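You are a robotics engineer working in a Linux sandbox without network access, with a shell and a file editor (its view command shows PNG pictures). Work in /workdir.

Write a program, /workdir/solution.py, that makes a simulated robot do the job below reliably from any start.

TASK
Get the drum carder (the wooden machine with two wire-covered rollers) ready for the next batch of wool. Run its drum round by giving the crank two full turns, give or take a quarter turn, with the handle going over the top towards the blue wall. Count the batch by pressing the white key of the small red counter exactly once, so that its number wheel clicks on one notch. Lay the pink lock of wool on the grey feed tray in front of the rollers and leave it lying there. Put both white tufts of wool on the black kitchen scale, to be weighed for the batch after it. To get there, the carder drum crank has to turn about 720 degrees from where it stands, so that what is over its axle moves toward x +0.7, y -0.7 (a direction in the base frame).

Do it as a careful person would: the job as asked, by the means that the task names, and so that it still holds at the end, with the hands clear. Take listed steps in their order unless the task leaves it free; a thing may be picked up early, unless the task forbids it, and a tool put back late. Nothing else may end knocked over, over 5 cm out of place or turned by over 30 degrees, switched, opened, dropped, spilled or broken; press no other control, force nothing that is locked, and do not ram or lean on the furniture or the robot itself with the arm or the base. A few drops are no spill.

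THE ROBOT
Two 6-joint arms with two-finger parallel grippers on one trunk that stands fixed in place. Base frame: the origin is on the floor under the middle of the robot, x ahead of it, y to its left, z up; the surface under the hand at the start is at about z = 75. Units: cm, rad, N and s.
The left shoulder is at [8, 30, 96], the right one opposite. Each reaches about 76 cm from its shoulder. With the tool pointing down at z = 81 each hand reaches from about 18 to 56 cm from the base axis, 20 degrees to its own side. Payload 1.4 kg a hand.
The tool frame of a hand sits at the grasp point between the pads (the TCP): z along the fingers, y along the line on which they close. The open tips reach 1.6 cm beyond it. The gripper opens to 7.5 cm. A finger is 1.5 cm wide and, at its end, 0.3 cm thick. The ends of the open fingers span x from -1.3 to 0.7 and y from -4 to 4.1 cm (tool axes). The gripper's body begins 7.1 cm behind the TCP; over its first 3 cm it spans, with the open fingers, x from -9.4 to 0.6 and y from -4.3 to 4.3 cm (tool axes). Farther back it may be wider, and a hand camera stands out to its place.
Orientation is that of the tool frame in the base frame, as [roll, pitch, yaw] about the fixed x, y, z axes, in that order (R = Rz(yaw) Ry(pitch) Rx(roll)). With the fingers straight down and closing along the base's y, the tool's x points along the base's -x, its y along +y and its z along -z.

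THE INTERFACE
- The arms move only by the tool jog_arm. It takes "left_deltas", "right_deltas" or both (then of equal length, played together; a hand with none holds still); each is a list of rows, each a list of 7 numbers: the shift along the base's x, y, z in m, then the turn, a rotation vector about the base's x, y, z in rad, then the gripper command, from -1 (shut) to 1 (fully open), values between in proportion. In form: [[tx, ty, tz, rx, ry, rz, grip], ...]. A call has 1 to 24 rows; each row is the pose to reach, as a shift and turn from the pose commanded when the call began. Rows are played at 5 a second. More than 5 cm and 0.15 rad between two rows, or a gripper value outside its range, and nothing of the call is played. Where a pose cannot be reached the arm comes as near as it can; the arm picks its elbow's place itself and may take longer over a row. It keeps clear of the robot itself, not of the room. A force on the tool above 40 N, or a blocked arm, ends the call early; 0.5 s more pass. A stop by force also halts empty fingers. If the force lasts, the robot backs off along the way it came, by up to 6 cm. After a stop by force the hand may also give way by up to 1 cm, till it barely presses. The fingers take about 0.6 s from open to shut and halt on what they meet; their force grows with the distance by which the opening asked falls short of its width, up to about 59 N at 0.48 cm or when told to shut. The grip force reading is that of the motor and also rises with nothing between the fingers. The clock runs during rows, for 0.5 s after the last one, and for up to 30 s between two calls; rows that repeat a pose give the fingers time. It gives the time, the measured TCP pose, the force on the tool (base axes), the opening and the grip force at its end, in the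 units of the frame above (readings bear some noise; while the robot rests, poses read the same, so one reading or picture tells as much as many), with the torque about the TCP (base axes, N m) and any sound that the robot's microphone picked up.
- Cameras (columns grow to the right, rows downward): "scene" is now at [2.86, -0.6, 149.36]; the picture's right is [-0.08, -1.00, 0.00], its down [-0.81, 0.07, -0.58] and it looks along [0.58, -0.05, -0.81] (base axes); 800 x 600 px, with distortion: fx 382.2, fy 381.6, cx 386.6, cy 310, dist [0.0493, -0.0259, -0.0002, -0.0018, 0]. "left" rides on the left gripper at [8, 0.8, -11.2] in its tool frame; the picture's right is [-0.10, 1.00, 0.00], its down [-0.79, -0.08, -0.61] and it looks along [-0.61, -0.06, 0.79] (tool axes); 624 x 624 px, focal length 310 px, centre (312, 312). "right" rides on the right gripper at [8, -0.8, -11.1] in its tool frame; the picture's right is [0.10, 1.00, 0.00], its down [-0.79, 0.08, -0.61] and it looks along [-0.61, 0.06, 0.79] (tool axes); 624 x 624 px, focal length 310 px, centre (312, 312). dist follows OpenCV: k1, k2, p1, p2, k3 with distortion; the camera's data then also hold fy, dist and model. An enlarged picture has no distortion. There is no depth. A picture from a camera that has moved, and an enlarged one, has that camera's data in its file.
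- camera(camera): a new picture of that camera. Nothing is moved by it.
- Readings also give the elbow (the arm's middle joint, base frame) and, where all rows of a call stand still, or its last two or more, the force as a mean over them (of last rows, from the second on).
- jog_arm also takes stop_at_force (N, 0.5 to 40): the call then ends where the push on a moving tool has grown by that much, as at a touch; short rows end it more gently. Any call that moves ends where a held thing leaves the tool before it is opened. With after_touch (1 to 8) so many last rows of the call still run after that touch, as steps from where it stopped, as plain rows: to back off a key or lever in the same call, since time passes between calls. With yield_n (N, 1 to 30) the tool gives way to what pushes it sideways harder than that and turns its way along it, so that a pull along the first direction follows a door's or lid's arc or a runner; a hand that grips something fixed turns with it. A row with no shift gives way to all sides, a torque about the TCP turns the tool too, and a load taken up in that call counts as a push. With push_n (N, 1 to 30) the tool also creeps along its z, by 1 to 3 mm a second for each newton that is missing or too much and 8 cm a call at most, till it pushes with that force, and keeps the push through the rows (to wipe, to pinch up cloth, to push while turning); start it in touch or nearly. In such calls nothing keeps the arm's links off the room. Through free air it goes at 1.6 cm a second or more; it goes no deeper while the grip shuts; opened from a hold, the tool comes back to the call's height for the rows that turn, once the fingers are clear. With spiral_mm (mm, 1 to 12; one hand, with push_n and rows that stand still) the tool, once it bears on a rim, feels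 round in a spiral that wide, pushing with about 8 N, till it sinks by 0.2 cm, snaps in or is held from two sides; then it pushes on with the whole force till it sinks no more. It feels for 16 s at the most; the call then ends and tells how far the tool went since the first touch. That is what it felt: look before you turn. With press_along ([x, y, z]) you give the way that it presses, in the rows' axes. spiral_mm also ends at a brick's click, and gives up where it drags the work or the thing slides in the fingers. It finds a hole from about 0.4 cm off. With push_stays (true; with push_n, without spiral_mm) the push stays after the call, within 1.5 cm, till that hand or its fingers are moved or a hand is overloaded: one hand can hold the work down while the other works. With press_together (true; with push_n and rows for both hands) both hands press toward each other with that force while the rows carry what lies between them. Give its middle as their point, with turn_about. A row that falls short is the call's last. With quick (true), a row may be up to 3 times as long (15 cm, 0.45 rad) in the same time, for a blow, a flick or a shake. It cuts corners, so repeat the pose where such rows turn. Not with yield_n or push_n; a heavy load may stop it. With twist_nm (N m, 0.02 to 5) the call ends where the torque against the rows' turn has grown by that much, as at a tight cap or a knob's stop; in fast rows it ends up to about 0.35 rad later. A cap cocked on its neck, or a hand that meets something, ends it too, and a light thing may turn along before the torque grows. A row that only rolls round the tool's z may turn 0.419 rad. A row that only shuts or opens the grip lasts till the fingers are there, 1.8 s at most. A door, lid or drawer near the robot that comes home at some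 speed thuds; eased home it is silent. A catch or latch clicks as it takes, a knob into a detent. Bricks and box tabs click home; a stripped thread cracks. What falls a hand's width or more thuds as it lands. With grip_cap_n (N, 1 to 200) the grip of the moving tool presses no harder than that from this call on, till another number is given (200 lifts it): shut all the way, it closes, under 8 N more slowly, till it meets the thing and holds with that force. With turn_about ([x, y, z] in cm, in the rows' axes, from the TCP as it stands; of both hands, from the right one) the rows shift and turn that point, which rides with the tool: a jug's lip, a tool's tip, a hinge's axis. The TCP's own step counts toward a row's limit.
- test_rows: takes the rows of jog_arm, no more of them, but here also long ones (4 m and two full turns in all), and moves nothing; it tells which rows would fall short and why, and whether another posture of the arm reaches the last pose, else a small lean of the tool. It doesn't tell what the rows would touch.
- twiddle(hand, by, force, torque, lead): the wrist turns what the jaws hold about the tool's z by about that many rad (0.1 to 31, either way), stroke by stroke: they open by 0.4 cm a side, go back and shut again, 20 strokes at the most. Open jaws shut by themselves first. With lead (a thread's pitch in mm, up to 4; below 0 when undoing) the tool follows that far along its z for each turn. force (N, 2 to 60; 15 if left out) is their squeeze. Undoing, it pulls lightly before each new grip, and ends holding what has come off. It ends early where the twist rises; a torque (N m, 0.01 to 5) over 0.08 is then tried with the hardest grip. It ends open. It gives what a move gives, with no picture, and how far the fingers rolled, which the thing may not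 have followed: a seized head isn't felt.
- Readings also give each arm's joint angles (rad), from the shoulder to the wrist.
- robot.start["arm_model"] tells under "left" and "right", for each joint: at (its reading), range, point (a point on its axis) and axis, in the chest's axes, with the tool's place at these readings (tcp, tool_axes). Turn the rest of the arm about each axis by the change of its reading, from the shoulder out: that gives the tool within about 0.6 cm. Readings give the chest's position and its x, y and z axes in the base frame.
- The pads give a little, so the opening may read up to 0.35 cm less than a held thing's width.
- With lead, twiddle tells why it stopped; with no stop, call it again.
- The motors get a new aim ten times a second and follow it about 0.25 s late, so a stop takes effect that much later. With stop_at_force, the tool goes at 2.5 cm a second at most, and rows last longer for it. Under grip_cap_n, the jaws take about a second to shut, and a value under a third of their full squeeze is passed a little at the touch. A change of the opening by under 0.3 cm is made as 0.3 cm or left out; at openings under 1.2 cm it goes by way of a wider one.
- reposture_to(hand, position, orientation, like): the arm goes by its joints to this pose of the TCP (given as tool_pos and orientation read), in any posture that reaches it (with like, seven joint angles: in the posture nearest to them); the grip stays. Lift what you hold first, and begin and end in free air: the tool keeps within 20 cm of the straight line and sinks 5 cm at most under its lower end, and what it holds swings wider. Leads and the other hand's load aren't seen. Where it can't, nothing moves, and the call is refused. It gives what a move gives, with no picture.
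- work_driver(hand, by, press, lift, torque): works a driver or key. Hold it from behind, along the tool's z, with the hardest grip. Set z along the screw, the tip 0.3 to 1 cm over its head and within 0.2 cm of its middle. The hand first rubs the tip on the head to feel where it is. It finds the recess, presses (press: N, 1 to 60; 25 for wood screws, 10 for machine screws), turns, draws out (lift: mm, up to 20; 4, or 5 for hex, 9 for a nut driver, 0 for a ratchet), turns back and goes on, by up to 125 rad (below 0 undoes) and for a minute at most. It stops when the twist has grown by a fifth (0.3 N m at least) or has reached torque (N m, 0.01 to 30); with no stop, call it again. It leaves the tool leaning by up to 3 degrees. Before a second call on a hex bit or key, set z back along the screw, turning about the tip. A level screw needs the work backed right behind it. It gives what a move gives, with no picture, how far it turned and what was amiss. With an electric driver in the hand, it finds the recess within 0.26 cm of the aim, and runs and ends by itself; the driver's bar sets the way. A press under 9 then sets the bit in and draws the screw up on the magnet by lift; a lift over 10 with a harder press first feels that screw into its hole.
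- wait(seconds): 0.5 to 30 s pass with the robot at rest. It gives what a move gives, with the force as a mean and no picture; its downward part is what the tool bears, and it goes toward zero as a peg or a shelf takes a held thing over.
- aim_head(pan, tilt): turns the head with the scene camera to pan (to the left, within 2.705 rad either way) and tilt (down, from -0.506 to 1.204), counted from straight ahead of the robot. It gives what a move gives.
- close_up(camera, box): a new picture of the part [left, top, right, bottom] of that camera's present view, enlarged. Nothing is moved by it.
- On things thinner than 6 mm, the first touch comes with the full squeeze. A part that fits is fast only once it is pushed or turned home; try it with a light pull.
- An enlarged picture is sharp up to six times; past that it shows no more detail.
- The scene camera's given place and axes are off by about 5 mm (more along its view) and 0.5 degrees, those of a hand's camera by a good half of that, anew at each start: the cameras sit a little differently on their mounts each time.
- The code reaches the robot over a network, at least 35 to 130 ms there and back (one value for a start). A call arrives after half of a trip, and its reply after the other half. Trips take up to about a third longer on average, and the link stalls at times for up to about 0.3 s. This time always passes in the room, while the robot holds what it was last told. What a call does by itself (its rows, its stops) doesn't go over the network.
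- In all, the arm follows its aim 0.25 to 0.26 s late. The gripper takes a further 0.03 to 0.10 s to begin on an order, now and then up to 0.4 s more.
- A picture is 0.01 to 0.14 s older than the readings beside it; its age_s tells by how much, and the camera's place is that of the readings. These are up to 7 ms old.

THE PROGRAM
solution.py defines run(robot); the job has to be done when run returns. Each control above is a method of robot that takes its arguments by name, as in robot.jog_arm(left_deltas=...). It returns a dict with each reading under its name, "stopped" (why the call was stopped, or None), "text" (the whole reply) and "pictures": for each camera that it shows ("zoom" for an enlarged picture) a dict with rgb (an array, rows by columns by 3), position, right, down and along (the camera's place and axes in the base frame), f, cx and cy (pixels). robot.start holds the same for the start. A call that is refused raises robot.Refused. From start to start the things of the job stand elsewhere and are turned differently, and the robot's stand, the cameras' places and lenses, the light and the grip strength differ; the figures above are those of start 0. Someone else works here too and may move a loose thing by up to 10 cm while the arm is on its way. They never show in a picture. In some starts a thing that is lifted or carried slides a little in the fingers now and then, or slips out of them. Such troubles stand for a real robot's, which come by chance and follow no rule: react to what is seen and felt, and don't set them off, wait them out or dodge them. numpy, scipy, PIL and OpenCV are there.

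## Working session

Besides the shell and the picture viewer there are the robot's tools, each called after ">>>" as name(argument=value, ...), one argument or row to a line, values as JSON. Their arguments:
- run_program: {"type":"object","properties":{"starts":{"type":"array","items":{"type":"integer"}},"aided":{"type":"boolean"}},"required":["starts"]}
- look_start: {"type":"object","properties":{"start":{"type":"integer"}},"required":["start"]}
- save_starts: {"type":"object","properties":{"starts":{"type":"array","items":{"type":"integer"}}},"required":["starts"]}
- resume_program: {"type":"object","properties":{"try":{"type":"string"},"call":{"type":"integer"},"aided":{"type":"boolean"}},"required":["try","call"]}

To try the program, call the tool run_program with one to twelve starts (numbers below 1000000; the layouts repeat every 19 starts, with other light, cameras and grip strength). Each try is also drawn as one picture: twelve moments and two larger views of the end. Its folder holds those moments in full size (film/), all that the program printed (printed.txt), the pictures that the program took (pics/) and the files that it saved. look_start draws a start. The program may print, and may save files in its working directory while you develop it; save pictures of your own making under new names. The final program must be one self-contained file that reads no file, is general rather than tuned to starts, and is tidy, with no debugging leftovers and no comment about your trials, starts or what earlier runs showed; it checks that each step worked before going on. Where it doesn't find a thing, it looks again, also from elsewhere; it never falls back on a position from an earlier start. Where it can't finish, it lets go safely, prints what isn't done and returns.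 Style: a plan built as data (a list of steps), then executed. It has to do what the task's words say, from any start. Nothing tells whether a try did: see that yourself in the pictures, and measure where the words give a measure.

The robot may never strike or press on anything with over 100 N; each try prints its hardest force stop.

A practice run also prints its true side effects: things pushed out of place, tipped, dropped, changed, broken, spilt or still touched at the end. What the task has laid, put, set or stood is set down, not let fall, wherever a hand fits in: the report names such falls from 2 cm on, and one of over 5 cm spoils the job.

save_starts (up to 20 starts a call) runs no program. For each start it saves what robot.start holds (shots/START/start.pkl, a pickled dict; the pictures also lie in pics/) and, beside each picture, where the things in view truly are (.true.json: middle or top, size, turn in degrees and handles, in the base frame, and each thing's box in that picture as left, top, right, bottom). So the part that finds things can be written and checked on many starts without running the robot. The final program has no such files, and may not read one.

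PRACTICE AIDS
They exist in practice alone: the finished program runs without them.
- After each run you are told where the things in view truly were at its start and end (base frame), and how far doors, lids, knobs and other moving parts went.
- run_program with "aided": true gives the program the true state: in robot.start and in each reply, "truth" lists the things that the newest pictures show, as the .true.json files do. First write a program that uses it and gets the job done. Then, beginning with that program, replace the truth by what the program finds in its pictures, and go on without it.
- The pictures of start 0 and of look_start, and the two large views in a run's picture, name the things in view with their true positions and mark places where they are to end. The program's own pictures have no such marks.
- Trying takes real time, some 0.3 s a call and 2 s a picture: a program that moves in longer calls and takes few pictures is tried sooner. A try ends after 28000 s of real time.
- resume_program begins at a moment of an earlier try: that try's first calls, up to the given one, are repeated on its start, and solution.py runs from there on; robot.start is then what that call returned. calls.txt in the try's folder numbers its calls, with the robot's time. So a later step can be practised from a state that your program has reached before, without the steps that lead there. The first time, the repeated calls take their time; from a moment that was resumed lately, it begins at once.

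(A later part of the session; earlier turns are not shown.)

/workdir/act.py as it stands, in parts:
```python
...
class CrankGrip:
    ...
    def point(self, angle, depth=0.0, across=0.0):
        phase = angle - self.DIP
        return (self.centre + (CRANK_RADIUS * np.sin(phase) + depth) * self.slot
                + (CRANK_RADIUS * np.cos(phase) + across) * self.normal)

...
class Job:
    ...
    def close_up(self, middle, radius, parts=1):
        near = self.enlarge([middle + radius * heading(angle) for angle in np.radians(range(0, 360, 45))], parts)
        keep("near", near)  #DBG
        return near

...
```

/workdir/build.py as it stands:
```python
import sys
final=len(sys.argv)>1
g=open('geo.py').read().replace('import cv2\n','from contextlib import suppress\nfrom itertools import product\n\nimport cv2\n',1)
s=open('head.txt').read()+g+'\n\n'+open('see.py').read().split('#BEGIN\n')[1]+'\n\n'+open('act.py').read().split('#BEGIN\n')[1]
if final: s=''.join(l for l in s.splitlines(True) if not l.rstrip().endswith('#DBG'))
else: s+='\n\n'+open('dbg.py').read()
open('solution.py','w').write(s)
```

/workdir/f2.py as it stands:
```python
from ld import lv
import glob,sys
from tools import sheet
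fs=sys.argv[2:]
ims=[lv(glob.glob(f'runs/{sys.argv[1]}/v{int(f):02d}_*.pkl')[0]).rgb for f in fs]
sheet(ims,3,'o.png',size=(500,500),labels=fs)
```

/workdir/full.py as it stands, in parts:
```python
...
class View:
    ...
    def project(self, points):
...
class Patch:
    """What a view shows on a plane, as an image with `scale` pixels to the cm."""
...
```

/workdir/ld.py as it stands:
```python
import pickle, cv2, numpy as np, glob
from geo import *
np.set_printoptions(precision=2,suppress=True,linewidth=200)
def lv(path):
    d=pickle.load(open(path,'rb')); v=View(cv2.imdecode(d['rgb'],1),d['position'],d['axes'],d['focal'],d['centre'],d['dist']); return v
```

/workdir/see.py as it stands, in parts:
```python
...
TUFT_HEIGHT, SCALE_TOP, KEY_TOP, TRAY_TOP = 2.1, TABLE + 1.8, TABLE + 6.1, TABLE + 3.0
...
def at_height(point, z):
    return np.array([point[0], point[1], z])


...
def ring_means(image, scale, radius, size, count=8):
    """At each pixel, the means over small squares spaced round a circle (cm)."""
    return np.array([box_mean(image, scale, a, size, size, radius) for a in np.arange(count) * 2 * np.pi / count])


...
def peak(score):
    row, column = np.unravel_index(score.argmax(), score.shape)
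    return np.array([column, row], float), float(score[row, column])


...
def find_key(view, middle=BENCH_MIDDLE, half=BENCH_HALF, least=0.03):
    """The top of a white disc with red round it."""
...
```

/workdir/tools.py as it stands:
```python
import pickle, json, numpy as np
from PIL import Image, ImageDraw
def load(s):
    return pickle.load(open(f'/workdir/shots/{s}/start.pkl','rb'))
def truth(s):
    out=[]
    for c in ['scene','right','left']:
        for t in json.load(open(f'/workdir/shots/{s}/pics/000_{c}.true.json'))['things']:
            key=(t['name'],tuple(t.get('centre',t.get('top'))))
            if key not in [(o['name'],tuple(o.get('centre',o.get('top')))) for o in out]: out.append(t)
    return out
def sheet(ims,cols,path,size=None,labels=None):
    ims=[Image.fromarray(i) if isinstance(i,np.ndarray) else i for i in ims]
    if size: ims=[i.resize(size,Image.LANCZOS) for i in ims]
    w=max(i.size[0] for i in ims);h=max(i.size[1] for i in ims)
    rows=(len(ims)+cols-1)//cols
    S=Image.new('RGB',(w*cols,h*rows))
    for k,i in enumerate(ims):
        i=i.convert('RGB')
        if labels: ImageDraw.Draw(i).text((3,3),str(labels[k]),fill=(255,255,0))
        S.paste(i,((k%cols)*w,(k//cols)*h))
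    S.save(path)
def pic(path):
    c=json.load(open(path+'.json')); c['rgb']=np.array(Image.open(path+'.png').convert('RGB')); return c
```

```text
truly, at the start (base frame, cm): carder drum crank middle [79.5, -20.2, 85.8], turned to 0.0 degrees (shut 0.0, open 360.0); counter key middle [29.8, -15.4, 80.7], slid to -0.0 (shut 0.0, open 0.5); lock of wool middle [36.8, 12.2, 76.0], turned 37.0 degrees; feed tray of the carder top [63.8, -4.4, 78.0], turned -135.0 degrees; lock of wool middle [40.3, 6.4, 76.0], turned -135.0 degrees; wisp of wool middle [39.1, -8.1, 76.1], turned -14.0 degrees; number wheel middle [31.1, -13.6, 77.7], turned to -0.0 degrees (shut 0.0, open 360.0); row counter middle [31.1, -14.1, 77.5], turned -135.0 degrees; kitchen scale tare button middle [33.9, -30.3, 76.9], slid to -0.0 (shut 0.0, open 0.2); sponge middle [29.0, -2.1, 76.6]; kitchen scale middle [43.8, -32.5, 75.9], turned -135.0 degrees; sanding block middle [48.8, 17.7, 76.5], turned -45.0 degrees; index card middle [23.7, -42.1, 75.0], turned -135.0 degrees; wire drum brush middle [47.0, 3.2, 76.1], turned -135.0 degrees; ink pad middle [34.6, -51.6, 75.8], turned -135.0 degrees; cone of yarn middle [21.6, -56.2, 80.9], turned -135.0 degrees
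truly, at the end (base frame, cm): carder drum crank middle [79.5, -20.2, 85.8], turned to 713.0 degrees (shut 0.0, open 360.0); counter key middle [29.8, -15.4, 80.7], slid to -0.0 (shut 0.0, open 0.5); lock of wool middle [63.3, -5.2, 79.0], turned 45.0 degrees; feed tray of the carder top [63.8, -4.4, 78.0], turned -135.0 degrees; lock of wool middle [42.3, -31.9, 77.8], turned -135.0 degrees; kitchen scale pan top [45.1, -33.8, 76.8], turned -135.0 degrees; wisp of wool middle [47.1, -35.8, 77.9], turned 43.0 degrees; cone of yarn middle [21.6, -56.2, 80.9], turned -135.0 degrees; index card middle [23.7, -42.1, 75.0], turned -135.0 degrees; ink pad middle [34.6, -51.6, 75.8], turned -135.0 degrees; rubber stamp middle [30.4, -64.3, 78.9], turned -135.0 degrees; kitchen scale tare button middle [33.9, -30.3, 76.9], slid to -0.0 (shut 0.0, open 0.2); weaving comb middle [19.1, -67.2, 75.5], turned -135.0 degrees; measuring jug middle [45.3, -62.2, 82.2], turned -115.0 degrees; sanding block middle [48.8, 17.7, 76.5], turned -45.0 degrees; winder spindle middle [7.4, -75.3, 83.8], turned to 0.0 degrees (shut 0.0, open 360.0)
truly, parts that move: carder drum crank turns from 0 (shut) to 360 (open) degrees: 0 at the start, 0 to 713.7 on the way, 713 at the end; counter key slides from 0 (shut) to 5 (open) mm: -0 at the start, -0 to 5 on the way, -0 at the end; number wheel turns from 0 (shut) to 360 (open) degrees: -0 at the start, -0 to 35.7 on the way, 35.7 at the end; kitchen scale tare button slides from 0 (shut) to 2 (open) mm: -0 at the start, -0 to -0 on the way, -0 at the end; winder crank turns from 0 (shut) to 360 (open) degrees: 0 at the start, 0 to 0 on the way, 0 at the end; mister trigger turns from 0 (shut) to 20 (open) degrees: -0 at the start, -0 to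 -0 on the way, -0 at the end; carder feed roller turns from 0 (shut) to 360 (open) degrees: 0 at the start, 0 to 142.7 on the way, 142.6 at the end; top notions cabinet drawer slides from 0 (shut) to 315 (open) mm: 0 at the start, 0 to 0 on the way, 0 at the end
All steps are done.

start 12167: the program ran to its end; ended at 332 s after 228 calls; force stops 0; side effects: none; picture: runs/033_start12167/film.png
truly, at the start (base frame, cm): carder drum crank middle [79.5, -27.3, 85.8], turned to 0.0 degrees (shut 0.0, open 360.0); counter key middle [29.8, -22.5, 80.7], slid to -0.0 (shut 0.0, open 0.5); lock of wool middle [37.5, 4.9, 76.0], turned -150.0 degrees; feed tray of the carder top [63.8, -11.5, 78.0], turned -135.0 degrees; lock of wool middle [40.3, -0.7, 76.0], turned -135.0 degrees; kitchen scale pan top [45.1, -40.9, 76.8], turned -135.0 degrees; wisp of wool middle [39.6, -14.7, 76.1], turned 116.0 degrees; number wheel middle [31.1, -20.6, 77.7], turned to -0.0 degrees (shut 0.0, open 360.0); row counter middle [31.1, -21.2, 77.5], turned -135.0 degrees; kitchen scale tare button middle [33.9, -37.4, 76.9], slid to -0.0 (shut 0.0, open 0.2); sponge middle [29.0, -9.2, 76.6]; kitchen scale middle [43.8, -39.6, 75.9], turned -135.0 degrees; index card middle [23.7, -49.1, 75.0], turned -135.0 degrees; sanding block middle [48.8, 10.6, 76.5], turned -45.0 degrees; wire drum brush middle [47.0, -3.9, 76.1], turned -135.0 degrees; ink pad middle [34.6, -58.7, 75.8], turned -135.0 degrees
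truly, at the end (base frame, cm): carder drum crank middle [79.5, -27.3, 85.8], turned to 718.4 degrees (shut 0.0, open 360.0); counter key middle [29.8, -22.5, 80.7], slid to -0.0 (shut 0.0, open 0.5); lock of wool middle [63.7, -12.1, 79.0], turned -135.0 degrees; feed tray of the carder top [63.8, -11.5, 78.0], turned -135.0 degrees; lock of wool middle [42.0, -38.2, 77.8], turned -135.0 degrees; kitchen scale pan top [45.1, -40.9, 76.8], turned -135.0 degrees; wisp of wool middle [46.5, -43.1, 77.9], turned 46.0 degrees; index card middle [23.7, -49.1, 75.0], turned -135.0 degrees; cone of yarn middle [21.6, -63.3, 80.9], turned -135.0 degrees; kitchen scale tare button middle [33.9, -37.4, 76.9], slid to -0.0 (shut 0.0, open 0.2); ink pad middle [34.6, -58.7, 75.8], turned -135.0 degrees; kitchen scale middle [43.8, -39.6, 75.9], turned -135.0 degrees; rubber stamp middle [30.4, -71.4, 78.9], turned -135.0 degrees; row counter middle [31.1, -21.2, 77.5], turned -135.0 degrees; number wheel middle [31.1, -20.6, 77.7], turned to 35.8 degrees (shut 0.0, open 360.0); measuring jug middle [45.3, -69.3, 82.2], turned -115.0 degrees
truly, parts that move: carder drum crank turns from 0 (shut) to 360 (open) degrees: 0 at the start, -0.3 to 718.7 on the way, 718.4 at the end; counter key slides from 0 (shut) to 5 (open) mm: -0 at the start, -0 to 5 on the way, -0 at the end; number wheel turns from 0 (shut) to 360 (open) degrees: -0 at the start, -0 to 35.8 on the way, 35.8 at the end; kitchen scale tare button slides from 0 (shut) to 2 (open) mm: -0 at the start, -0 to -0 on the way, -0 at the end; mister trigger turns from 0 (shut) to 20 (open) degrees: -0 at the start, -0 to -0 on the way, -0 at the end; carder feed roller turns from 0 (shut) to 360 (open) degrees: 0 at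 the start, -0.1 to 143.7 on the way, 143.7 at the end; top notions cabinet drawer slides from 0 (shut) to 315 (open) mm: 0 at the start, 0 to 0 on the way, 0 at the end; second notions cabinet drawer slides from 0 (shut) to 315 (open) mm: 0 at the start, 0 to 0 on the way, 0 at the end
All steps are done.
```

```bash
cd /workdir; cp solution.py tmp/final_033.py; python build.py
```

```text
(no output)
```

>>> run_program(
  starts=[8111,7097],
)

```text
start 8111: the program ran to its end; ended at 360 s after 274 calls; force stops 0; side effects: none; picture: runs/034_start8111/film.png
truly, at the start (base frame, cm): carder drum crank middle [79.5, -20.2, 85.8], turned to 0.0 degrees (shut 0.0, open 360.0); counter key middle [29.8, -15.4, 80.7], slid to -0.0 (shut 0.0, open 0.5); lock of wool middle [34.3, 10.4, 76.0], turned 48.0 degrees; feed tray of the carder top [63.8, -4.4, 78.0], turned -135.0 degrees; lock of wool middle [40.3, 6.4, 76.0], turned -135.0 degrees; kitchen scale pan top [45.1, -33.8, 76.8], turned -135.0 degrees; wisp of wool middle [36.6, -7.7, 76.1], turned 24.0 degrees; number wheel middle [31.1, -13.6, 77.7], turned to -0.0 degrees (shut 0.0, open 360.0); row counter middle [31.1, -14.1, 77.5], turned -135.0 degrees; kitchen scale tare button middle [33.9, -30.3, 76.9], slid to -0.0 (shut 0.0, open 0.2); sponge middle [29.0, -2.1, 76.6]; kitchen scale middle [43.8, -32.5, 75.9], turned -135.0 degrees; sanding block middle [48.8, 17.7, 76.5], turned -45.0 degrees; index card middle [23.7, -42.1, 75.0], turned -135.0 degrees; wire drum brush middle [47.0, 3.2, 76.1], turned -135.0 degrees; ink pad middle [34.6, -51.6, 75.8], turned -135.0 degrees
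truly, at the end (base frame, cm): carder drum crank middle [79.5, -20.2, 85.8], turned to 715.2 degrees (shut 0.0, open 360.0); counter key middle [29.8, -15.4, 80.7], slid to -0.0 (shut 0.0, open 0.5); lock of wool middle [63.3, -5.3, 79.0], turned 46.0 degrees; feed tray of the carder top [63.8, -4.4, 78.0], turned -135.0 degrees; lock of wool middle [41.9, -31.6, 77.8], turned -135.0 degrees; kitchen scale pan top [45.1, -33.8, 76.8], turned -135.0 degrees; wisp of wool middle [46.9, -35.9, 77.9], turned 44.0 degrees; cone of yarn middle [21.6, -56.2, 80.9], turned -135.0 degrees; index card middle [23.7, -42.1, 75.0], turned -135.0 degrees; ink pad middle [34.6, -51.6, 75.8], turned -135.0 degrees; rubber stamp middle [30.4, -64.3, 78.9], turned -135.0 degrees; kitchen scale tare button middle [33.9, -30.3, 76.9], slid to -0.0 (shut 0.0, open 0.2); measuring jug middle [45.3, -62.2, 82.2], turned -115.0 degrees; weaving comb middle [19.1, -67.2, 75.5], turned -135.0 degrees; kitchen scale middle [43.8, -32.5, 75.9], turned -135.0 degrees; sanding block middle [48.8, 17.7, 76.5], turned -45.0 degrees
truly, parts that move: carder drum crank turns from 0 (shut) to 360 (open) degrees: 0 at the start, 0 to 715.2 on the way, 715.2 at the end; counter key slides from 0 (shut) to 5 (open) mm: -0 at the start, -0 to 5 on the way, -0 at the end; number wheel turns from 0 (shut) to 360 (open) degrees: -0 at the start, -0 to 35.7 on the way, 35.7 at the end; kitchen scale tare button slides from 0 (shut) to 2 (open) mm: -0 at the start, -0 to -0 on the way, -0 at the end; mister trigger turns from 0 (shut) to 20 (open) degrees: -0 at the start, -0 to -0 on the way, -0 at the end; carder feed roller turns from 0 (shut) to 360 (open) degrees: 0 at the start, 0 to 143 on the way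, 143 at the end; top notions cabinet drawer slides from 0 (shut) to 315 (open) mm: 0 at the start, 0 to 0 on the way, 0 at the end; second notions cabinet drawer slides from 0 (shut) to 315 (open) mm: 0 at the start, 0 to 0 on the way, 0 at the end
press the counter's key once: the counter did not click
All steps are done.

start 7097: the program ran to its end; ended at 328 s after 233 calls; force stops 0; side effects: none; picture: runs/034_start7097/film.png
truly, at the start (base frame, cm): carder drum crank middle [79.5, -20.2, 85.8], turned to 0.0 degrees (shut 0.0, open 360.0); counter key middle [29.8, -15.4, 80.7], slid to -0.0 (shut 0.0, open 0.5); lock of wool middle [36.4, 10.3, 76.0], turned -135.0 degrees; feed tray of the carder top [63.8, -4.4, 78.0], turned -135.0 degrees; lock of wool middle [39.4, 5.3, 76.0], turned -122.0 degrees; kitchen scale pan top [45.1, -33.8, 76.8], turned -135.0 degrees; wisp of wool middle [40.1, -11.7, 76.1], turned -71.0 degrees; kitchen scale tare button middle [33.9, -30.3, 76.9], slid to -0.0 (shut 0.0, open 0.2); number wheel middle [31.1, -13.6, 77.7], turned to -0.0 degrees (shut 0.0, open 360.0); row counter middle [31.1, -14.1, 77.5], turned -135.0 degrees; kitchen scale middle [43.8, -32.5, 75.9], turned -135.0 degrees; index card middle [23.7, -42.1, 75.0], turned -135.0 degrees; sanding block middle [48.8, 17.7, 76.5], turned -45.0 degrees; sponge middle [29.0, -2.1, 76.6]; ink pad middle [34.6, -51.6, 75.8], turned -135.0 degrees; cone of yarn middle [21.6, -56.2, 80.9], turned -135.0 degrees
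truly, at the end (base frame, cm): carder drum crank middle [79.5, -20.2, 85.8], turned to 717.3 degrees (shut 0.0, open 360.0); counter key middle [29.8, -15.4, 80.7], slid to -0.0 (shut 0.0, open 0.5); lock of wool middle [64.1, -4.6, 79.0], turned -139.0 degrees; feed tray of the carder top [63.8, -4.4, 78.0], turned -135.0 degrees; lock of wool middle [42.9, -31.2, 77.8], turned -137.0 degrees; kitchen scale pan top [45.1, -33.8, 76.8], turned -135.0 degrees; wisp of wool middle [47.0, -36.0, 77.9], turned -136.0 degrees; cone of yarn middle [21.6, -56.2, 80.9], turned -135.0 degrees; ink pad middle [34.6, -51.6, 75.8], turned -135.0 degrees; index card middle [23.7, -42.1, 75.0], turned -135.0 degrees; rubber stamp middle [30.4, -64.3, 78.9], turned -135.0 degrees; measuring jug middle [45.3, -62.2, 82.2], turned -115.0 degrees; kitchen scale tare button middle [33.9, -30.3, 76.9], slid to -0.0 (shut 0.0, open 0.2); weaving comb middle [19.1, -67.2, 75.5], turned -135.0 degrees; kitchen scale middle [43.8, -32.5, 75.9], turned -135.0 degrees; water beaker middle [36.8, -73.5, 79.7], turned -135.0 degrees
truly, parts that move: carder drum crank turns from 0 (shut) to 360 (open) degrees: 0 at the start, -0.1 to 717.5 on the way, 717.3 at the end; counter key slides from 0 (shut) to 5 (open) mm: -0 at the start, -0 to 5 on the way, -0 at the end; kitchen scale tare button slides from 0 (shut) to 2 (open) mm: -0 at the start, -0 to -0 on the way, -0 at the end; number wheel turns from 0 (shut) to 360 (open) degrees: -0 at the start, -0 to 35.7 on the way, 35.7 at the end; mister trigger turns from 0 (shut) to 20 (open) degrees: -0 at the start, -0 to -0 on the way, -0 at the end; carder feed roller turns from 0 (shut) to 360 (open) degrees: 0 at the start, 0 to 143.5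 on the way, 143.5 at the end; top notions cabinet drawer slides from 0 (shut) to 315 (open) mm: 0 at the start, 0 to 0 on the way, 0 at the end; second notions cabinet drawer slides from 0 (shut) to 315 (open) mm: 0 at the start, 0 to 0 on the way, 0 at the end
put the first white tuft on the scale: stopped in row 15 (right hand): the arm was blocked; the commanded pose is now the measured one
All steps are done.
```

```bash
cd /workdir; cp tmp/final_033.py solution.py; awk '/keyscore/{f=1} f{print; n++} n>52{exit}' runs/034_start8111/trace.txt | cut -c1-150; ls runs/034_start8111/*.pkl | head -18 | sed 's/.*\///' | tr '\n' ' '; echo; grep -B10 -A8 "^STOP" runs/034_start7097/trace.txt | cut -c1-200
```

```text
keyscore 0.117
fly [ 0.2 -0.4  0.3] 0.01
calib [ 0.4 -1.  -0.1] [-2.  4. -4.  5. -0. -3.]
keyscore 0.035
creep [-0.2  0.   0. ] 118.0
calib [ 0.1 -0.2 -0. ] [-2.  4. -4.  5. -0. -3.]
keyscore 0.033
creep [-0. -0. -0.] 118.0
press -0.4 [0.4 0.3 0.6] 
press -0.1 [0.4 0.3 0.3] 
press 0.2 [0.4 0.3 0. ] 
press 0.5 [ 0.4  0.3 -0.3] 
press 0.8 [ 0.4  0.4 -0.5] 
press 1.1 [ 0.4  0.4 -0.9] 
press 1.4 [ 0.4  0.4 -1.1] 
press 1.7 [ 0.4  0.4 -1.5] 
TROUBLE press the counter's key once the counter did not click 
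fly [-0.2 -0.2 -0.1] 0.02
fly [0.  0.1 0.2] 0.01
keyscore 0.117
fly [-0.1 -0.2  0.3] 0.01
calib [-0.  0. -0.] [-2.  4. -4.  5. -0. -3.]
keyscore 0.028
creep [ 0.  -0.1 -0.1] 118.0
calib [0. 0. 0.] [-2.  4. -4.  5.  0. -3.]
keyscore 0.033
creep [0.1 0.1 0.1] 121.0
press -0.4 [ 0.  -0.   0.4] 
press -0.1 [ 0.  -0.1  0.1] 
press 0.2 [-0.  -0.1 -0.3] 
press 0.5 [-0.  -0.1 -0.5] 
press 0.8 [ 0.  -0.1 -0.7] click
press 1.1 [ 0.  -0.  -0.9] 
fly [-0.3 -0.3 -0.1] 0.01
fly [0.  0.1 0.1] 0.02
keyscore 0.117
near [36.1 -7.7 76. ] 0.67: [0.1 0.1] 0 h0.68 s0.68 p0.06
near [40.1  6.3 76. ] 0.54: [0.1 0.1] 6 h0.80 s0.80 p0.02
near [34.3 10.6 76. ] 0.12: [ 0.1 -0.2] 0 h0.25 s0.25 p0.28 [ 2.8 -1.9] -78 h0.02 s0.01 p0.11
tufts [36.2 -7.6 76. ] 18 p0.06 s0.68 [40.2  6.4 76. ] 48 p0.02 s0.80 [34.4 10.4 76. ] 42 p0.28 s0.25
pose the wool [34.1 10.1 77.1] [ 0.4  0.3 -0.9] crowd 0.0
fly [ 0.2 -0.3  0.3] 0.01
fly [-0.3 -0.4  0.2] 0.01
calib [-0.2 -0.6  0.2] [-3.  3. -3.  6. -1. -4.]
near [34.4 10.4 76. ] 0.25: [-0.2  0.3] 6 h0.52 s0.52 p0.27
pose the wool [34.  10.5 77.1] [ 0.3  0.4 -0.9] crowd 0.0
creep [ 0. -0. -0.] 96.0
calib [0.1 0.1 0.3] [-3.  3. -4.  7. -1. -4.]
near [34.2 10.7 76. ] 0.52: [0.3 0.3] 0 h0.19 s0.19 p0.28
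creep [-0.   0.1 -0.1] 99.0
shut 2.02 [-0.2 -0.1 -0.2] 
pose the place for the wool [63.  -5.6 80.2] [ 0.5  0.4 -0.8] crowd 0.0
carry 8.5
v01_survey.pkl v02_survey.pkl v03_hand.pkl v04_hand.pkl v05_hand.pkl v06_survey.pkl v07_hand.pkl v08_near.pkl v09_hand.pkl v10_near.pkl v11_survey.pkl v12_hand.pkl v13_near.pkl v14_hand.pkl v15_near.pkl v16_survey.pkl v17_near.pkl v18_near.pkl 
shut 2.3 [ 0.1  0.2 -0.1] 
pose the place for the wool [ 46.4 -35.5  78.6] [ 0.1  0.1 -1. ] crowd 0.0
carry 8.5
fly [-0.3 -0.1 -0.6] 0.01
fly [0.1 0.2 0.3] 0.01
calib [-0.4 -0.1 -0.1] [ 0. -2.  3. -0.  0.  4.]
creep [-0.1 -0.  -0.2] 85.0
creep [ 0.  -0.   0.1] 86.0
down 2.2 [3.8, -0.1, 1.4] 
fly [-0.1  0.1 -0.4] 0.02
STOP stopped in row 15 (right hand): the arm was blocked; the commanded pose is now the measure [ 28.2 -45.5  97.7] [-1.0, -0.5, -0.3]
TROUBLE put the first white tuft on the scale stopped in row 15 (right hand): the arm was blocked; the commanded pose is now the measured one 
fly [ 0.2 -0.   0.1] 0.01
keyscore 0.198
near [38.1  5.6 76. ] 0.69: [0.1 0.1] 6 h0.78 s0.78 p0.00
near [ 46.  -35.7  77.8] 0.59: [0.1 0.1] 0 h0.60 s0.60 p0.00
near [63.  -3.8 79. ] 0.26: [-0.2 -0.2] -6 h0.14 s0.14 p0.23
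tufts [38.2  5.7 76. ] 66 p0.00 s0.78 [ 46.  -35.6  77.8] 48 p0.00 s0.60 [62.8 -3.9 79. ] 42 p0.23 s0.14
keyscore 0.198
```

```bash
cd /workdir; python f2.py 034_start8111 7 9 10 12 14 15; grep -n "" runs/034_start8111/calls.txt | awk -F: '{print $2}' | sed -n 72,112p | tr '\n' ';'
```

```text
72 87.3 s jog_arm;73 88.3 s jog_arm;74 91.7 s jog_arm;75 92.9 s jog_arm;76 94.1 s jog_arm;77 95.3 s jog_arm;78 96.5 s jog_arm;79 97.7 s jog_arm;80 98.8 s jog_arm;81 99.8 s jog_arm;82 100.6 s jog_arm;83 102.0 s jog_arm;84 103.3 s jog_arm;85 104.5 s jog_arm;86 105.7 s jog_arm;87 108.3 s jog_arm;88 109.4 s jog_arm;89 110.6 s jog_arm;90 111.8 s jog_arm;91 113.4 s jog_arm;92 114.6 s jog_arm;93 115.8 s wait;94 115.9 s camera;95 121.4 s jog_arm;96 122.5 s aim_head;97 122.5 s camera;98 122.6 s close_up;99 122.7 s close_up;100 122.8 s close_up;101 122.9 s close_up;102 126.9 s jog_arm;103 128.2 s wait;104 128.2 s camera;105 129.1 s close_up;106 131.0 s jog_arm;107 132.2 s wait;108 132.3 s camera;109 133.1 s close_up;110 134.4 s jog_arm;111 135.1 s jog_arm;112 135.9 s jog_arm;
```

View /workdir/o.png

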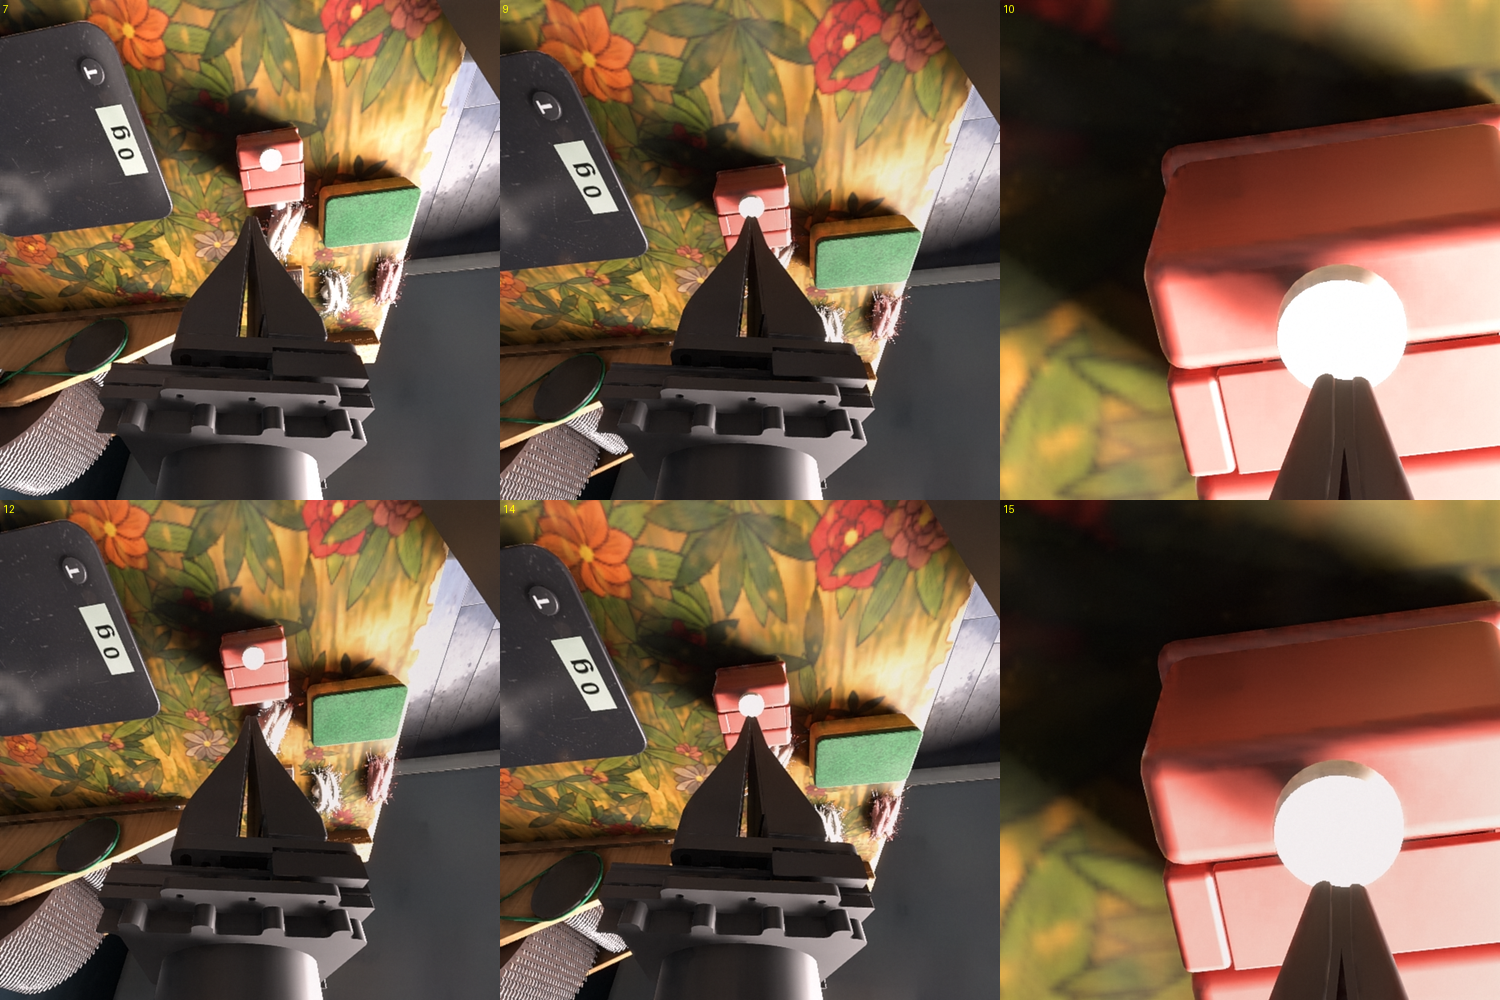

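```bash
cd /workdir; sed -n 110,124p runs/034_start8111/calls.txt | tr '\n' ';'; cat > solution.py <<'E'
import numpy as np
def run(robot):
    s=robot.start
    print({k:s[k] for k in ('right_tool_pos','right_contact_force')})
    r=robot.camera(camera='right')
    print([(t['name'],t.get('centre'),t.get('now')) for t in r.get('truth',[]) if 'counter' in t['name']])
    robot.close_up(camera='right',box=[240,200,390,350])
    p=robot.camera(camera='left')['pictures']['left']
    d=np.array([29.8,-15.4,81])-p['position']; u=np.array([d@p['right'],d@p['down']])/(d@p['along'])*p['f']+312; print(u)
    if (abs(u-312)<280).all(): robot.close_up(camera='left',box=[int(u[0]-50),int(u[1]-50),int(u[0]+50),int(u[1]+50)])
    p=robot.camera(camera='scene')['pictures']['scene']
    d=np.array([29.8,-15.4,81])-p['position']; u=np.array([d@p['right'],d@p['down']])/(d@p['along'])*p['f']+(p['cx'],p['cy'])
    robot.close_up(camera='scene',box=[int(u[0]-45),int(u[1]-45),int(u[0]+45),int(u[1]+45)])
E
```

```text
110 134.4 s jog_arm;111 135.1 s jog_arm;112 135.9 s jog_arm;113 136.7 s jog_arm;114 137.5 s jog_arm;115 138.2 s jog_arm;116 139.0 s jog_arm;117 139.8 s jog_arm;118 140.6 s jog_arm;119 141.4 s jog_arm;120 143.1 s jog_arm;121 143.9 s jog_arm;122 146.9 s jog_arm;123 148.0 s aim_head;124 148.1 s camera;
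```

>>> resume_program(
  try="034_start8111",
  call=118,
  aided=true,
)

```text
start 8111: the program ran to its end; ended at 141 s after 5 calls; force stops 0; side effects: none; picture: runs/035_start8111/film.png
truly, at the start (base frame, cm): carder drum crank middle [79.5, -20.2, 85.8], turned to 0.0 degrees (shut 0.0, open 360.0); counter key middle [29.8, -15.4, 80.7], slid to -0.0 (shut 0.0, open 0.5); lock of wool middle [34.3, 10.4, 76.0], turned 48.0 degrees; feed tray of the carder top [63.8, -4.4, 78.0], turned -135.0 degrees; lock of wool middle [40.3, 6.4, 76.0], turned -135.0 degrees; kitchen scale pan top [45.1, -33.8, 76.8], turned -135.0 degrees; wisp of wool middle [36.6, -7.7, 76.1], turned 24.0 degrees; number wheel middle [31.1, -13.6, 77.7], turned to -0.0 degrees (shut 0.0, open 360.0); row counter middle [31.1, -14.1, 77.5], turned -135.0 degrees; kitchen scale tare button middle [33.9, -30.3, 76.9], slid to -0.0 (shut 0.0, open 0.2); sponge middle [29.0, -2.1, 76.6]; kitchen scale middle [43.8, -32.5, 75.9], turned -135.0 degrees; sanding block middle [48.8, 17.7, 76.5], turned -45.0 degrees; index card middle [23.7, -42.1, 75.0], turned -135.0 degrees; wire drum brush middle [47.0, 3.2, 76.1], turned -135.0 degrees; ink pad middle [34.6, -51.6, 75.8], turned -135.0 degrees
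truly, at the end (base frame, cm): carder drum crank middle [79.5, -20.2, 85.8], turned to 715.2 degrees (shut 0.0, open 360.0); counter key middle [29.8, -15.4, 80.7], slid to -0.0 (shut 0.0, open 0.5); lock of wool middle [34.3, 10.4, 76.0], turned 48.0 degrees; feed tray of the carder top [63.8, -4.4, 78.0], turned -135.0 degrees; lock of wool middle [40.3, 6.4, 76.0], turned -135.0 degrees; wisp of wool middle [36.6, -7.7, 76.1], turned 24.0 degrees; number wheel middle [31.1, -13.6, 77.7], turned to -0.0 degrees (shut 0.0, open 360.0); row counter middle [31.1, -14.1, 77.5], turned -135.0 degrees; sponge middle [29.0, -2.1, 76.6]; kitchen scale tare button middle [33.9, -30.3, 76.9], slid to -0.0 (shut 0.0, open 0.2); wire drum brush middle [47.0, 3.2, 76.1], turned -135.0 degrees; kitchen scale middle [43.8, -32.5, 75.9], turned -135.0 degrees; index card middle [23.7, -42.1, 75.0], turned -135.0 degrees; top notions cabinet drawer middle [43.7, -2.7, 53.7], slid to 0.0 (shut 0.0, open 31.5); sanding block middle [48.8, 17.7, 76.5], turned -45.0 degrees; carder feed roller middle [70.8, -12.5, 81.6], turned to 143.0 degrees (shut 0.0, open 360.0)
truly, parts that move: carder drum crank turns from 0 (shut) to 360 (open) degrees: 0 at the start, 0 to 715.2 on the way, 715.2 at the end; counter key slides from 0 (shut) to 5 (open) mm: -0 at the start, -0 to -0 on the way, -0 at the end; number wheel turns from 0 (shut) to 360 (open) degrees: -0 at the start, -0 to -0 on the way, -0 at the end; kitchen scale tare button slides from 0 (shut) to 2 (open) mm: -0 at the start, -0 to -0 on the way, -0 at the end; carder feed roller turns from 0 (shut) to 360 (open) degrees: 0 at the start, 0 to 143 on the way, 143 at the end; top notions cabinet drawer slides from 0 (shut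) to 315 (open) mm: 0 at the start, 0 to 0 on the way, 0 at the end
{'right_tool_pos': [29.6, -11.9, 82.18], 'right_contact_force': [-1.5, -1.7, 2.6]}
[('counter key', [29.8, -15.4, 80.7], -0.0), ('row counter', [31.1, -14.1, 77.5], None)]
[-101.74080658  217.30983019]
```

```bash
cd /workdir; cp tmp/final_033.py solution.py; python - <<'E'
import glob,cv2
from tools import sheet
fs=sorted(glob.glob('runs/035_start8111/pics/*.png'))[-6:]
fs=[f for f in fs if 'zoom' in f][-3:]
print(fs)
sheet([cv2.imread(f)[...,::-1] for f in fs],3,'o.png',size=(500,500),labels=fs)
E
```

```text
['runs/035_start8111/pics/143_zoom.png', 'runs/035_start8111/pics/146_zoom.png']
```

View /workdir/o.png

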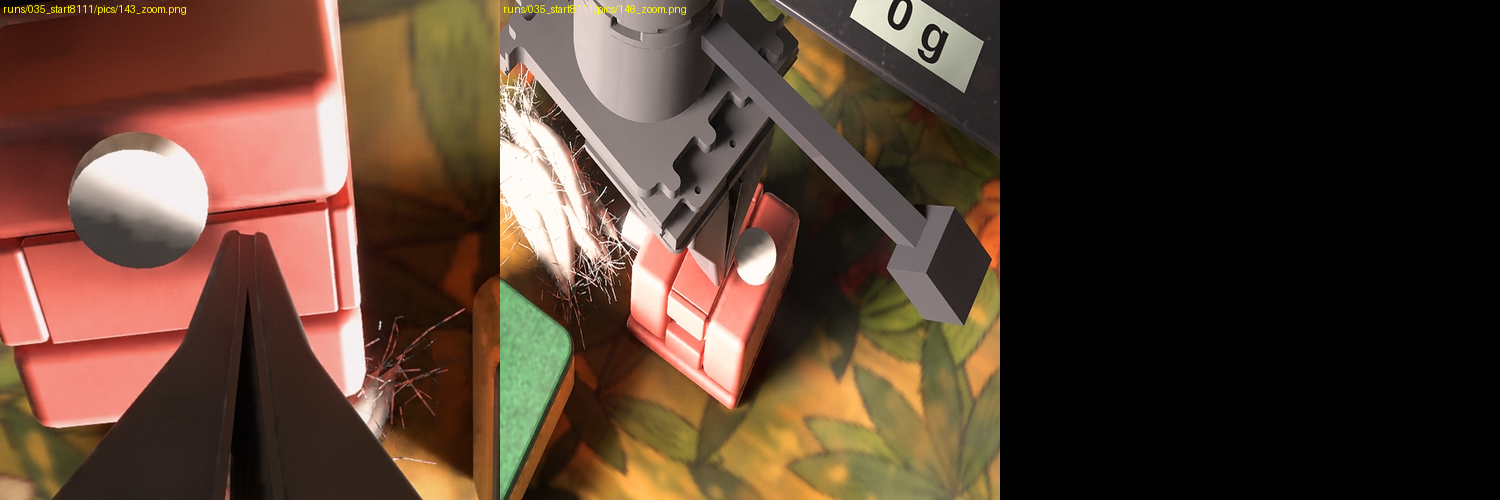

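```bash
cd /workdir; cat > f13.py <<'E'
import see,sys,glob,re,pickle
S=[]
see.say=lambda *a:S.append(a[0])
from see import *
from ld import lv
def keyviews():
    out=[]
    for d in sorted(glob.glob('runs/02[3-9]_*')+glob.glob('runs/03[0-9]_*')):
        n=int(d.split('start')[1])%19
        K=np.array([29.8,-15.4,KEY_TOP])+({7:(0,-7.1,0),12:(-3.5,-10.6,0)}.get(n,(0,0,0)))
        for f in sorted(glob.glob(d+'/v[01]?_near.pkl')):
            v=lv(f); px=v.project(K); sz=np.array(v.rgb.shape[1::-1])
            if np.all(abs(px/sz-0.5)<0.25) and np.linalg.norm(v.position-K)<30: out.append((f,v,K))
    return out
if __name__=='__main__':
    V=keyviews(); E=[]
    for f,v,K in V:
        k=find_key(v,K,3.2,0)
        e=(k-K)[:2]; E.append(e)
        if np.linalg.norm(e)>0.55 or float(S[-1][9:])<0.04: print(f[5:],e,S[-1])
    E=np.array(E); print(len(E),E.mean(0),E.std(0))
E
python f13.py
```

```text
023_start22/v07_near.pkl [-0.82  0.92] keyscore 0.049
023_start22/v09_near.pkl [-0.57  0.8 ] keyscore 0.019
023_start25/v07_near.pkl [0.55 0.42] keyscore 0.090
023_start25/v09_near.pkl [0.55 0.55] keyscore 0.106
023_start26/v07_near.pkl [ 0.43 -0.45] keyscore 0.111
023_start26/v09_near.pkl [ 0.55 -0.45] keyscore 0.130
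023_start27/v07_near.pkl [ 0.55 -0.08] keyscore 0.201
023_start28/v07_near.pkl [ 1.05 -0.33] keyscore 0.140
023_start28/v09_near.pkl [ 1.05 -0.33] keyscore 0.143
029_start26/v09_near.pkl [ 0.55 -0.45] keyscore 0.109
029_start40/v09_near.pkl [0.68 0.05] keyscore 0.151
029_start40/v11_near.pkl [0.68 0.05] keyscore 0.159
029_start41/v07_near.pkl [ 0.43 -0.58] keyscore 0.111
030_start46/v08_near.pkl [0.93 0.3 ] keyscore 0.123
030_start46/v10_near.pkl [1.05 0.3 ] keyscore 0.126
031_start48/v08_near.pkl [0.43 0.42] keyscore 0.078
031_start48/v10_near.pkl [0.43 0.42] keyscore 0.099
031_start49/v08_near.pkl [ 0.55 -0.2 ] keyscore 0.090
031_start50/v08_near.pkl [ 0.93 -0.57] keyscore 0.124
031_start50/v10_near.pkl [ 0.93 -0.57] keyscore 0.145
031_start51/v08_near.pkl [0.3  0.67] keyscore 0.060
031_start51/v10_near.pkl [0.43 0.67] keyscore 0.077
034_start8111/v10_near.pkl [ 1.68 -0.33] keyscore 0.023
034_start8111/v15_near.pkl [ 1.68 -0.33] keyscore 0.036
43 [0.41 0.04] [0.5  0.38]
```

```bash
cd /workdir; cat > f14.py <<'E'
from f13 import *
from tools import sheet
def fine(view,middle,R=0.88):
    patch = Patch(view, at_height(middle, KEY_TOP), 3.2, 20)
    red, green, _ = np.moveaxis(patch.rgb.astype(np.float32), -1, 0)
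    tint = (red-green)/(red+20)
    steps = ring_means(tint,20,R+0.17,0.15,16)-ring_means(tint,20,R-0.17,0.15,16)
    sc=np.tanh(steps/0.06).mean(0)
    sc=cv2.GaussianBlur(sc,(0,0),1.5)
    p,s=peak(sc); cv2.circle(sc,tuple(int(x) for x in p),12,0,-1)
    return patch.point(p),s,peak(sc)[1]
if __name__=='__main__':
  V=keyviews(); ims=[];L=[]
  for f,v,K in V:
    k=find_key(v,K,3.2,0); k2,s,s2=fine(v,K)
    P=Patch(v,K,3.2,30); im=P.rgb.copy()
    for q,c in((k,(0,0,255)),(k2,(0,200,0))):
        px=((q-P.corner)[:2]*30).astype(int); cv2.circle(im,tuple(int(x) for x in px),27,c,1)
    ims.append(im); L.append('%s %.2f %.2f'%(f[7:-9].replace('start',''),s,s2))
  sheet(ims,9,'o.png',size=(192,192),labels=L)
E
python f14.py
```

```text
(no output)
```

View /workdir/o.png

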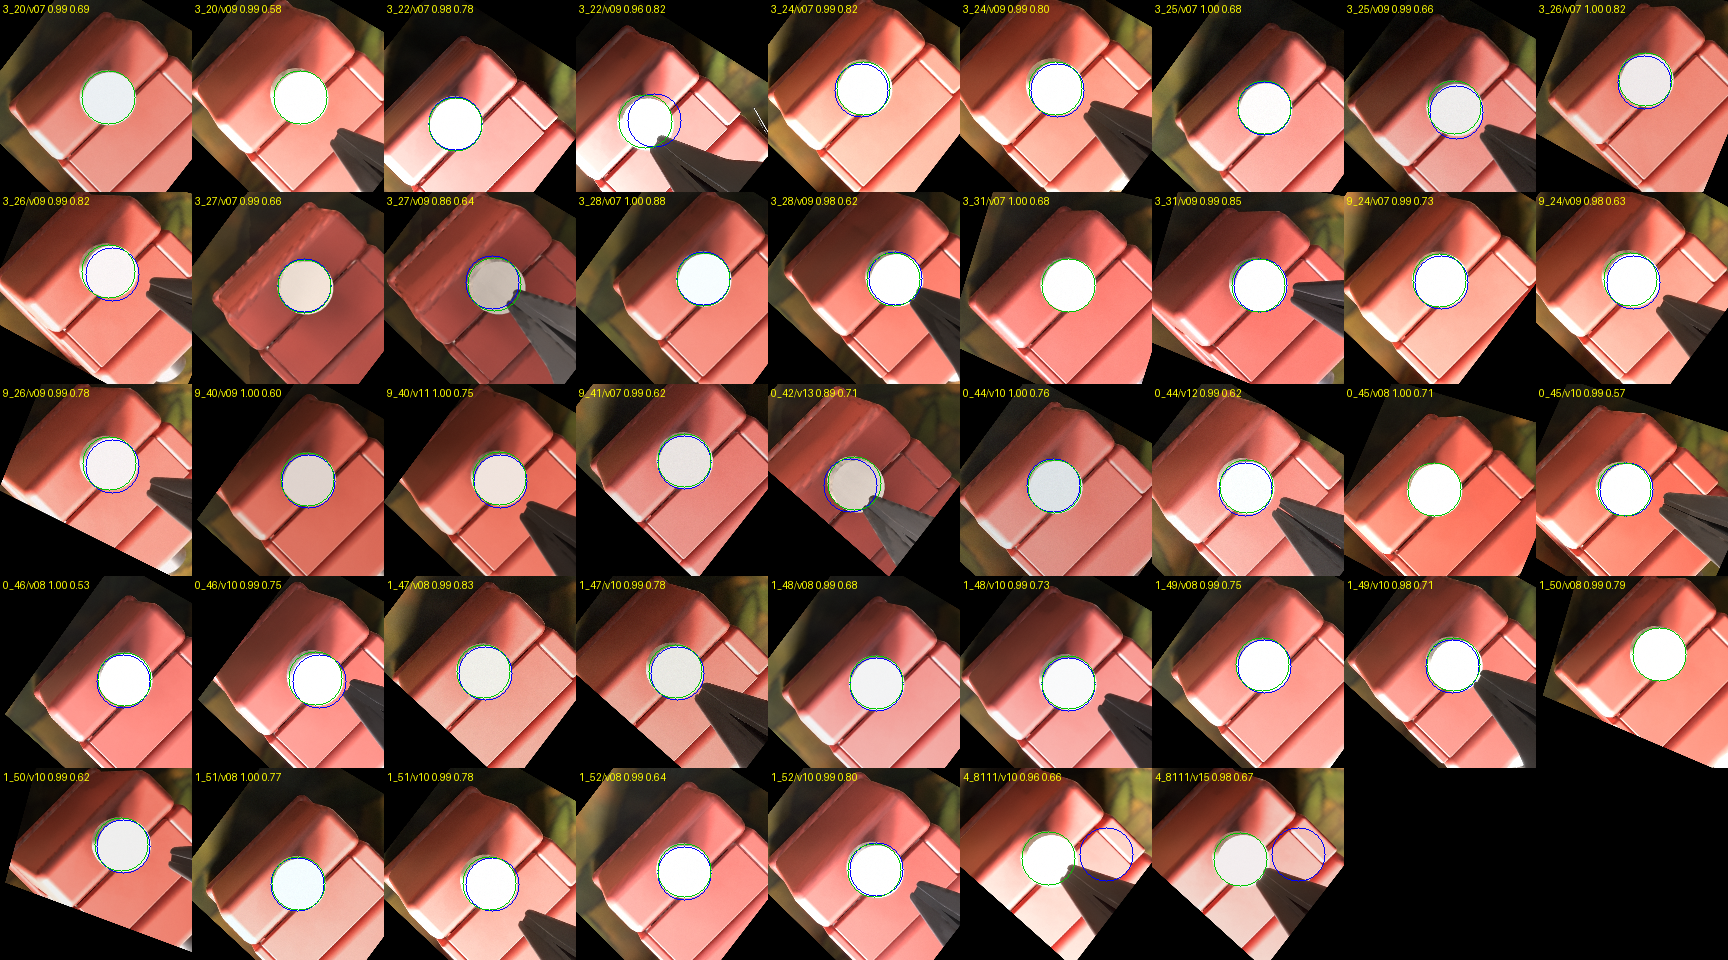

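```bash
cd /workdir; cat > f15.py <<'E'
from f13 import *
def fine(view,middle,within=3.0,R=0.88):
    patch = Patch(view, at_height(middle, KEY_TOP), within+1.2, 20)
    red, green, _ = np.moveaxis(patch.rgb.astype(np.float32), -1, 0)
    tint = (red-green)/(red+20)
    steps = ring_means(tint,20,R+0.17,0.15,16)-ring_means(tint,20,R-0.17,0.15,16)
    sc=cv2.GaussianBlur(np.tanh(steps/0.06).mean(0),(0,0),1.5)*(np.linalg.norm((patch.points-middle)[...,:2],axis=2)<within)
    p,s=peak(sc); cv2.circle(sc,tuple(int(x) for x in p),16,0,-1)
    return patch.point(p),s,*peak(sc)
V=keyviews(); R=[]
for f,v,K in V:
    k,s,p2,s2=fine(v,K); R.append((s,s2,np.linalg.norm((k-K)[:2]),*(p2/20-4.2)))
R=np.array(R); print(np.sort(R[:,0])[:5],np.sort(R[:,1])[-8:],R[:,2].max()); print(R[np.argsort(R[:,1])[-5:]])
E
python f15.py
```

```text
[0.86 0.89 0.96 0.96 0.98] [0.57 0.57 0.58 0.58 0.58 0.59 0.6  0.61] 1.2419742348374219
[[ 0.99  0.58  0.36  2.45  0.4 ]
 [ 0.99  0.58  0.25  2.15 -0.3 ]
 [ 1.    0.59  0.65  2.4   1.75]
 [ 0.89  0.6   0.32  2.25 -1.95]
 [ 0.99  0.61  0.21  1.8   1.45]]
```

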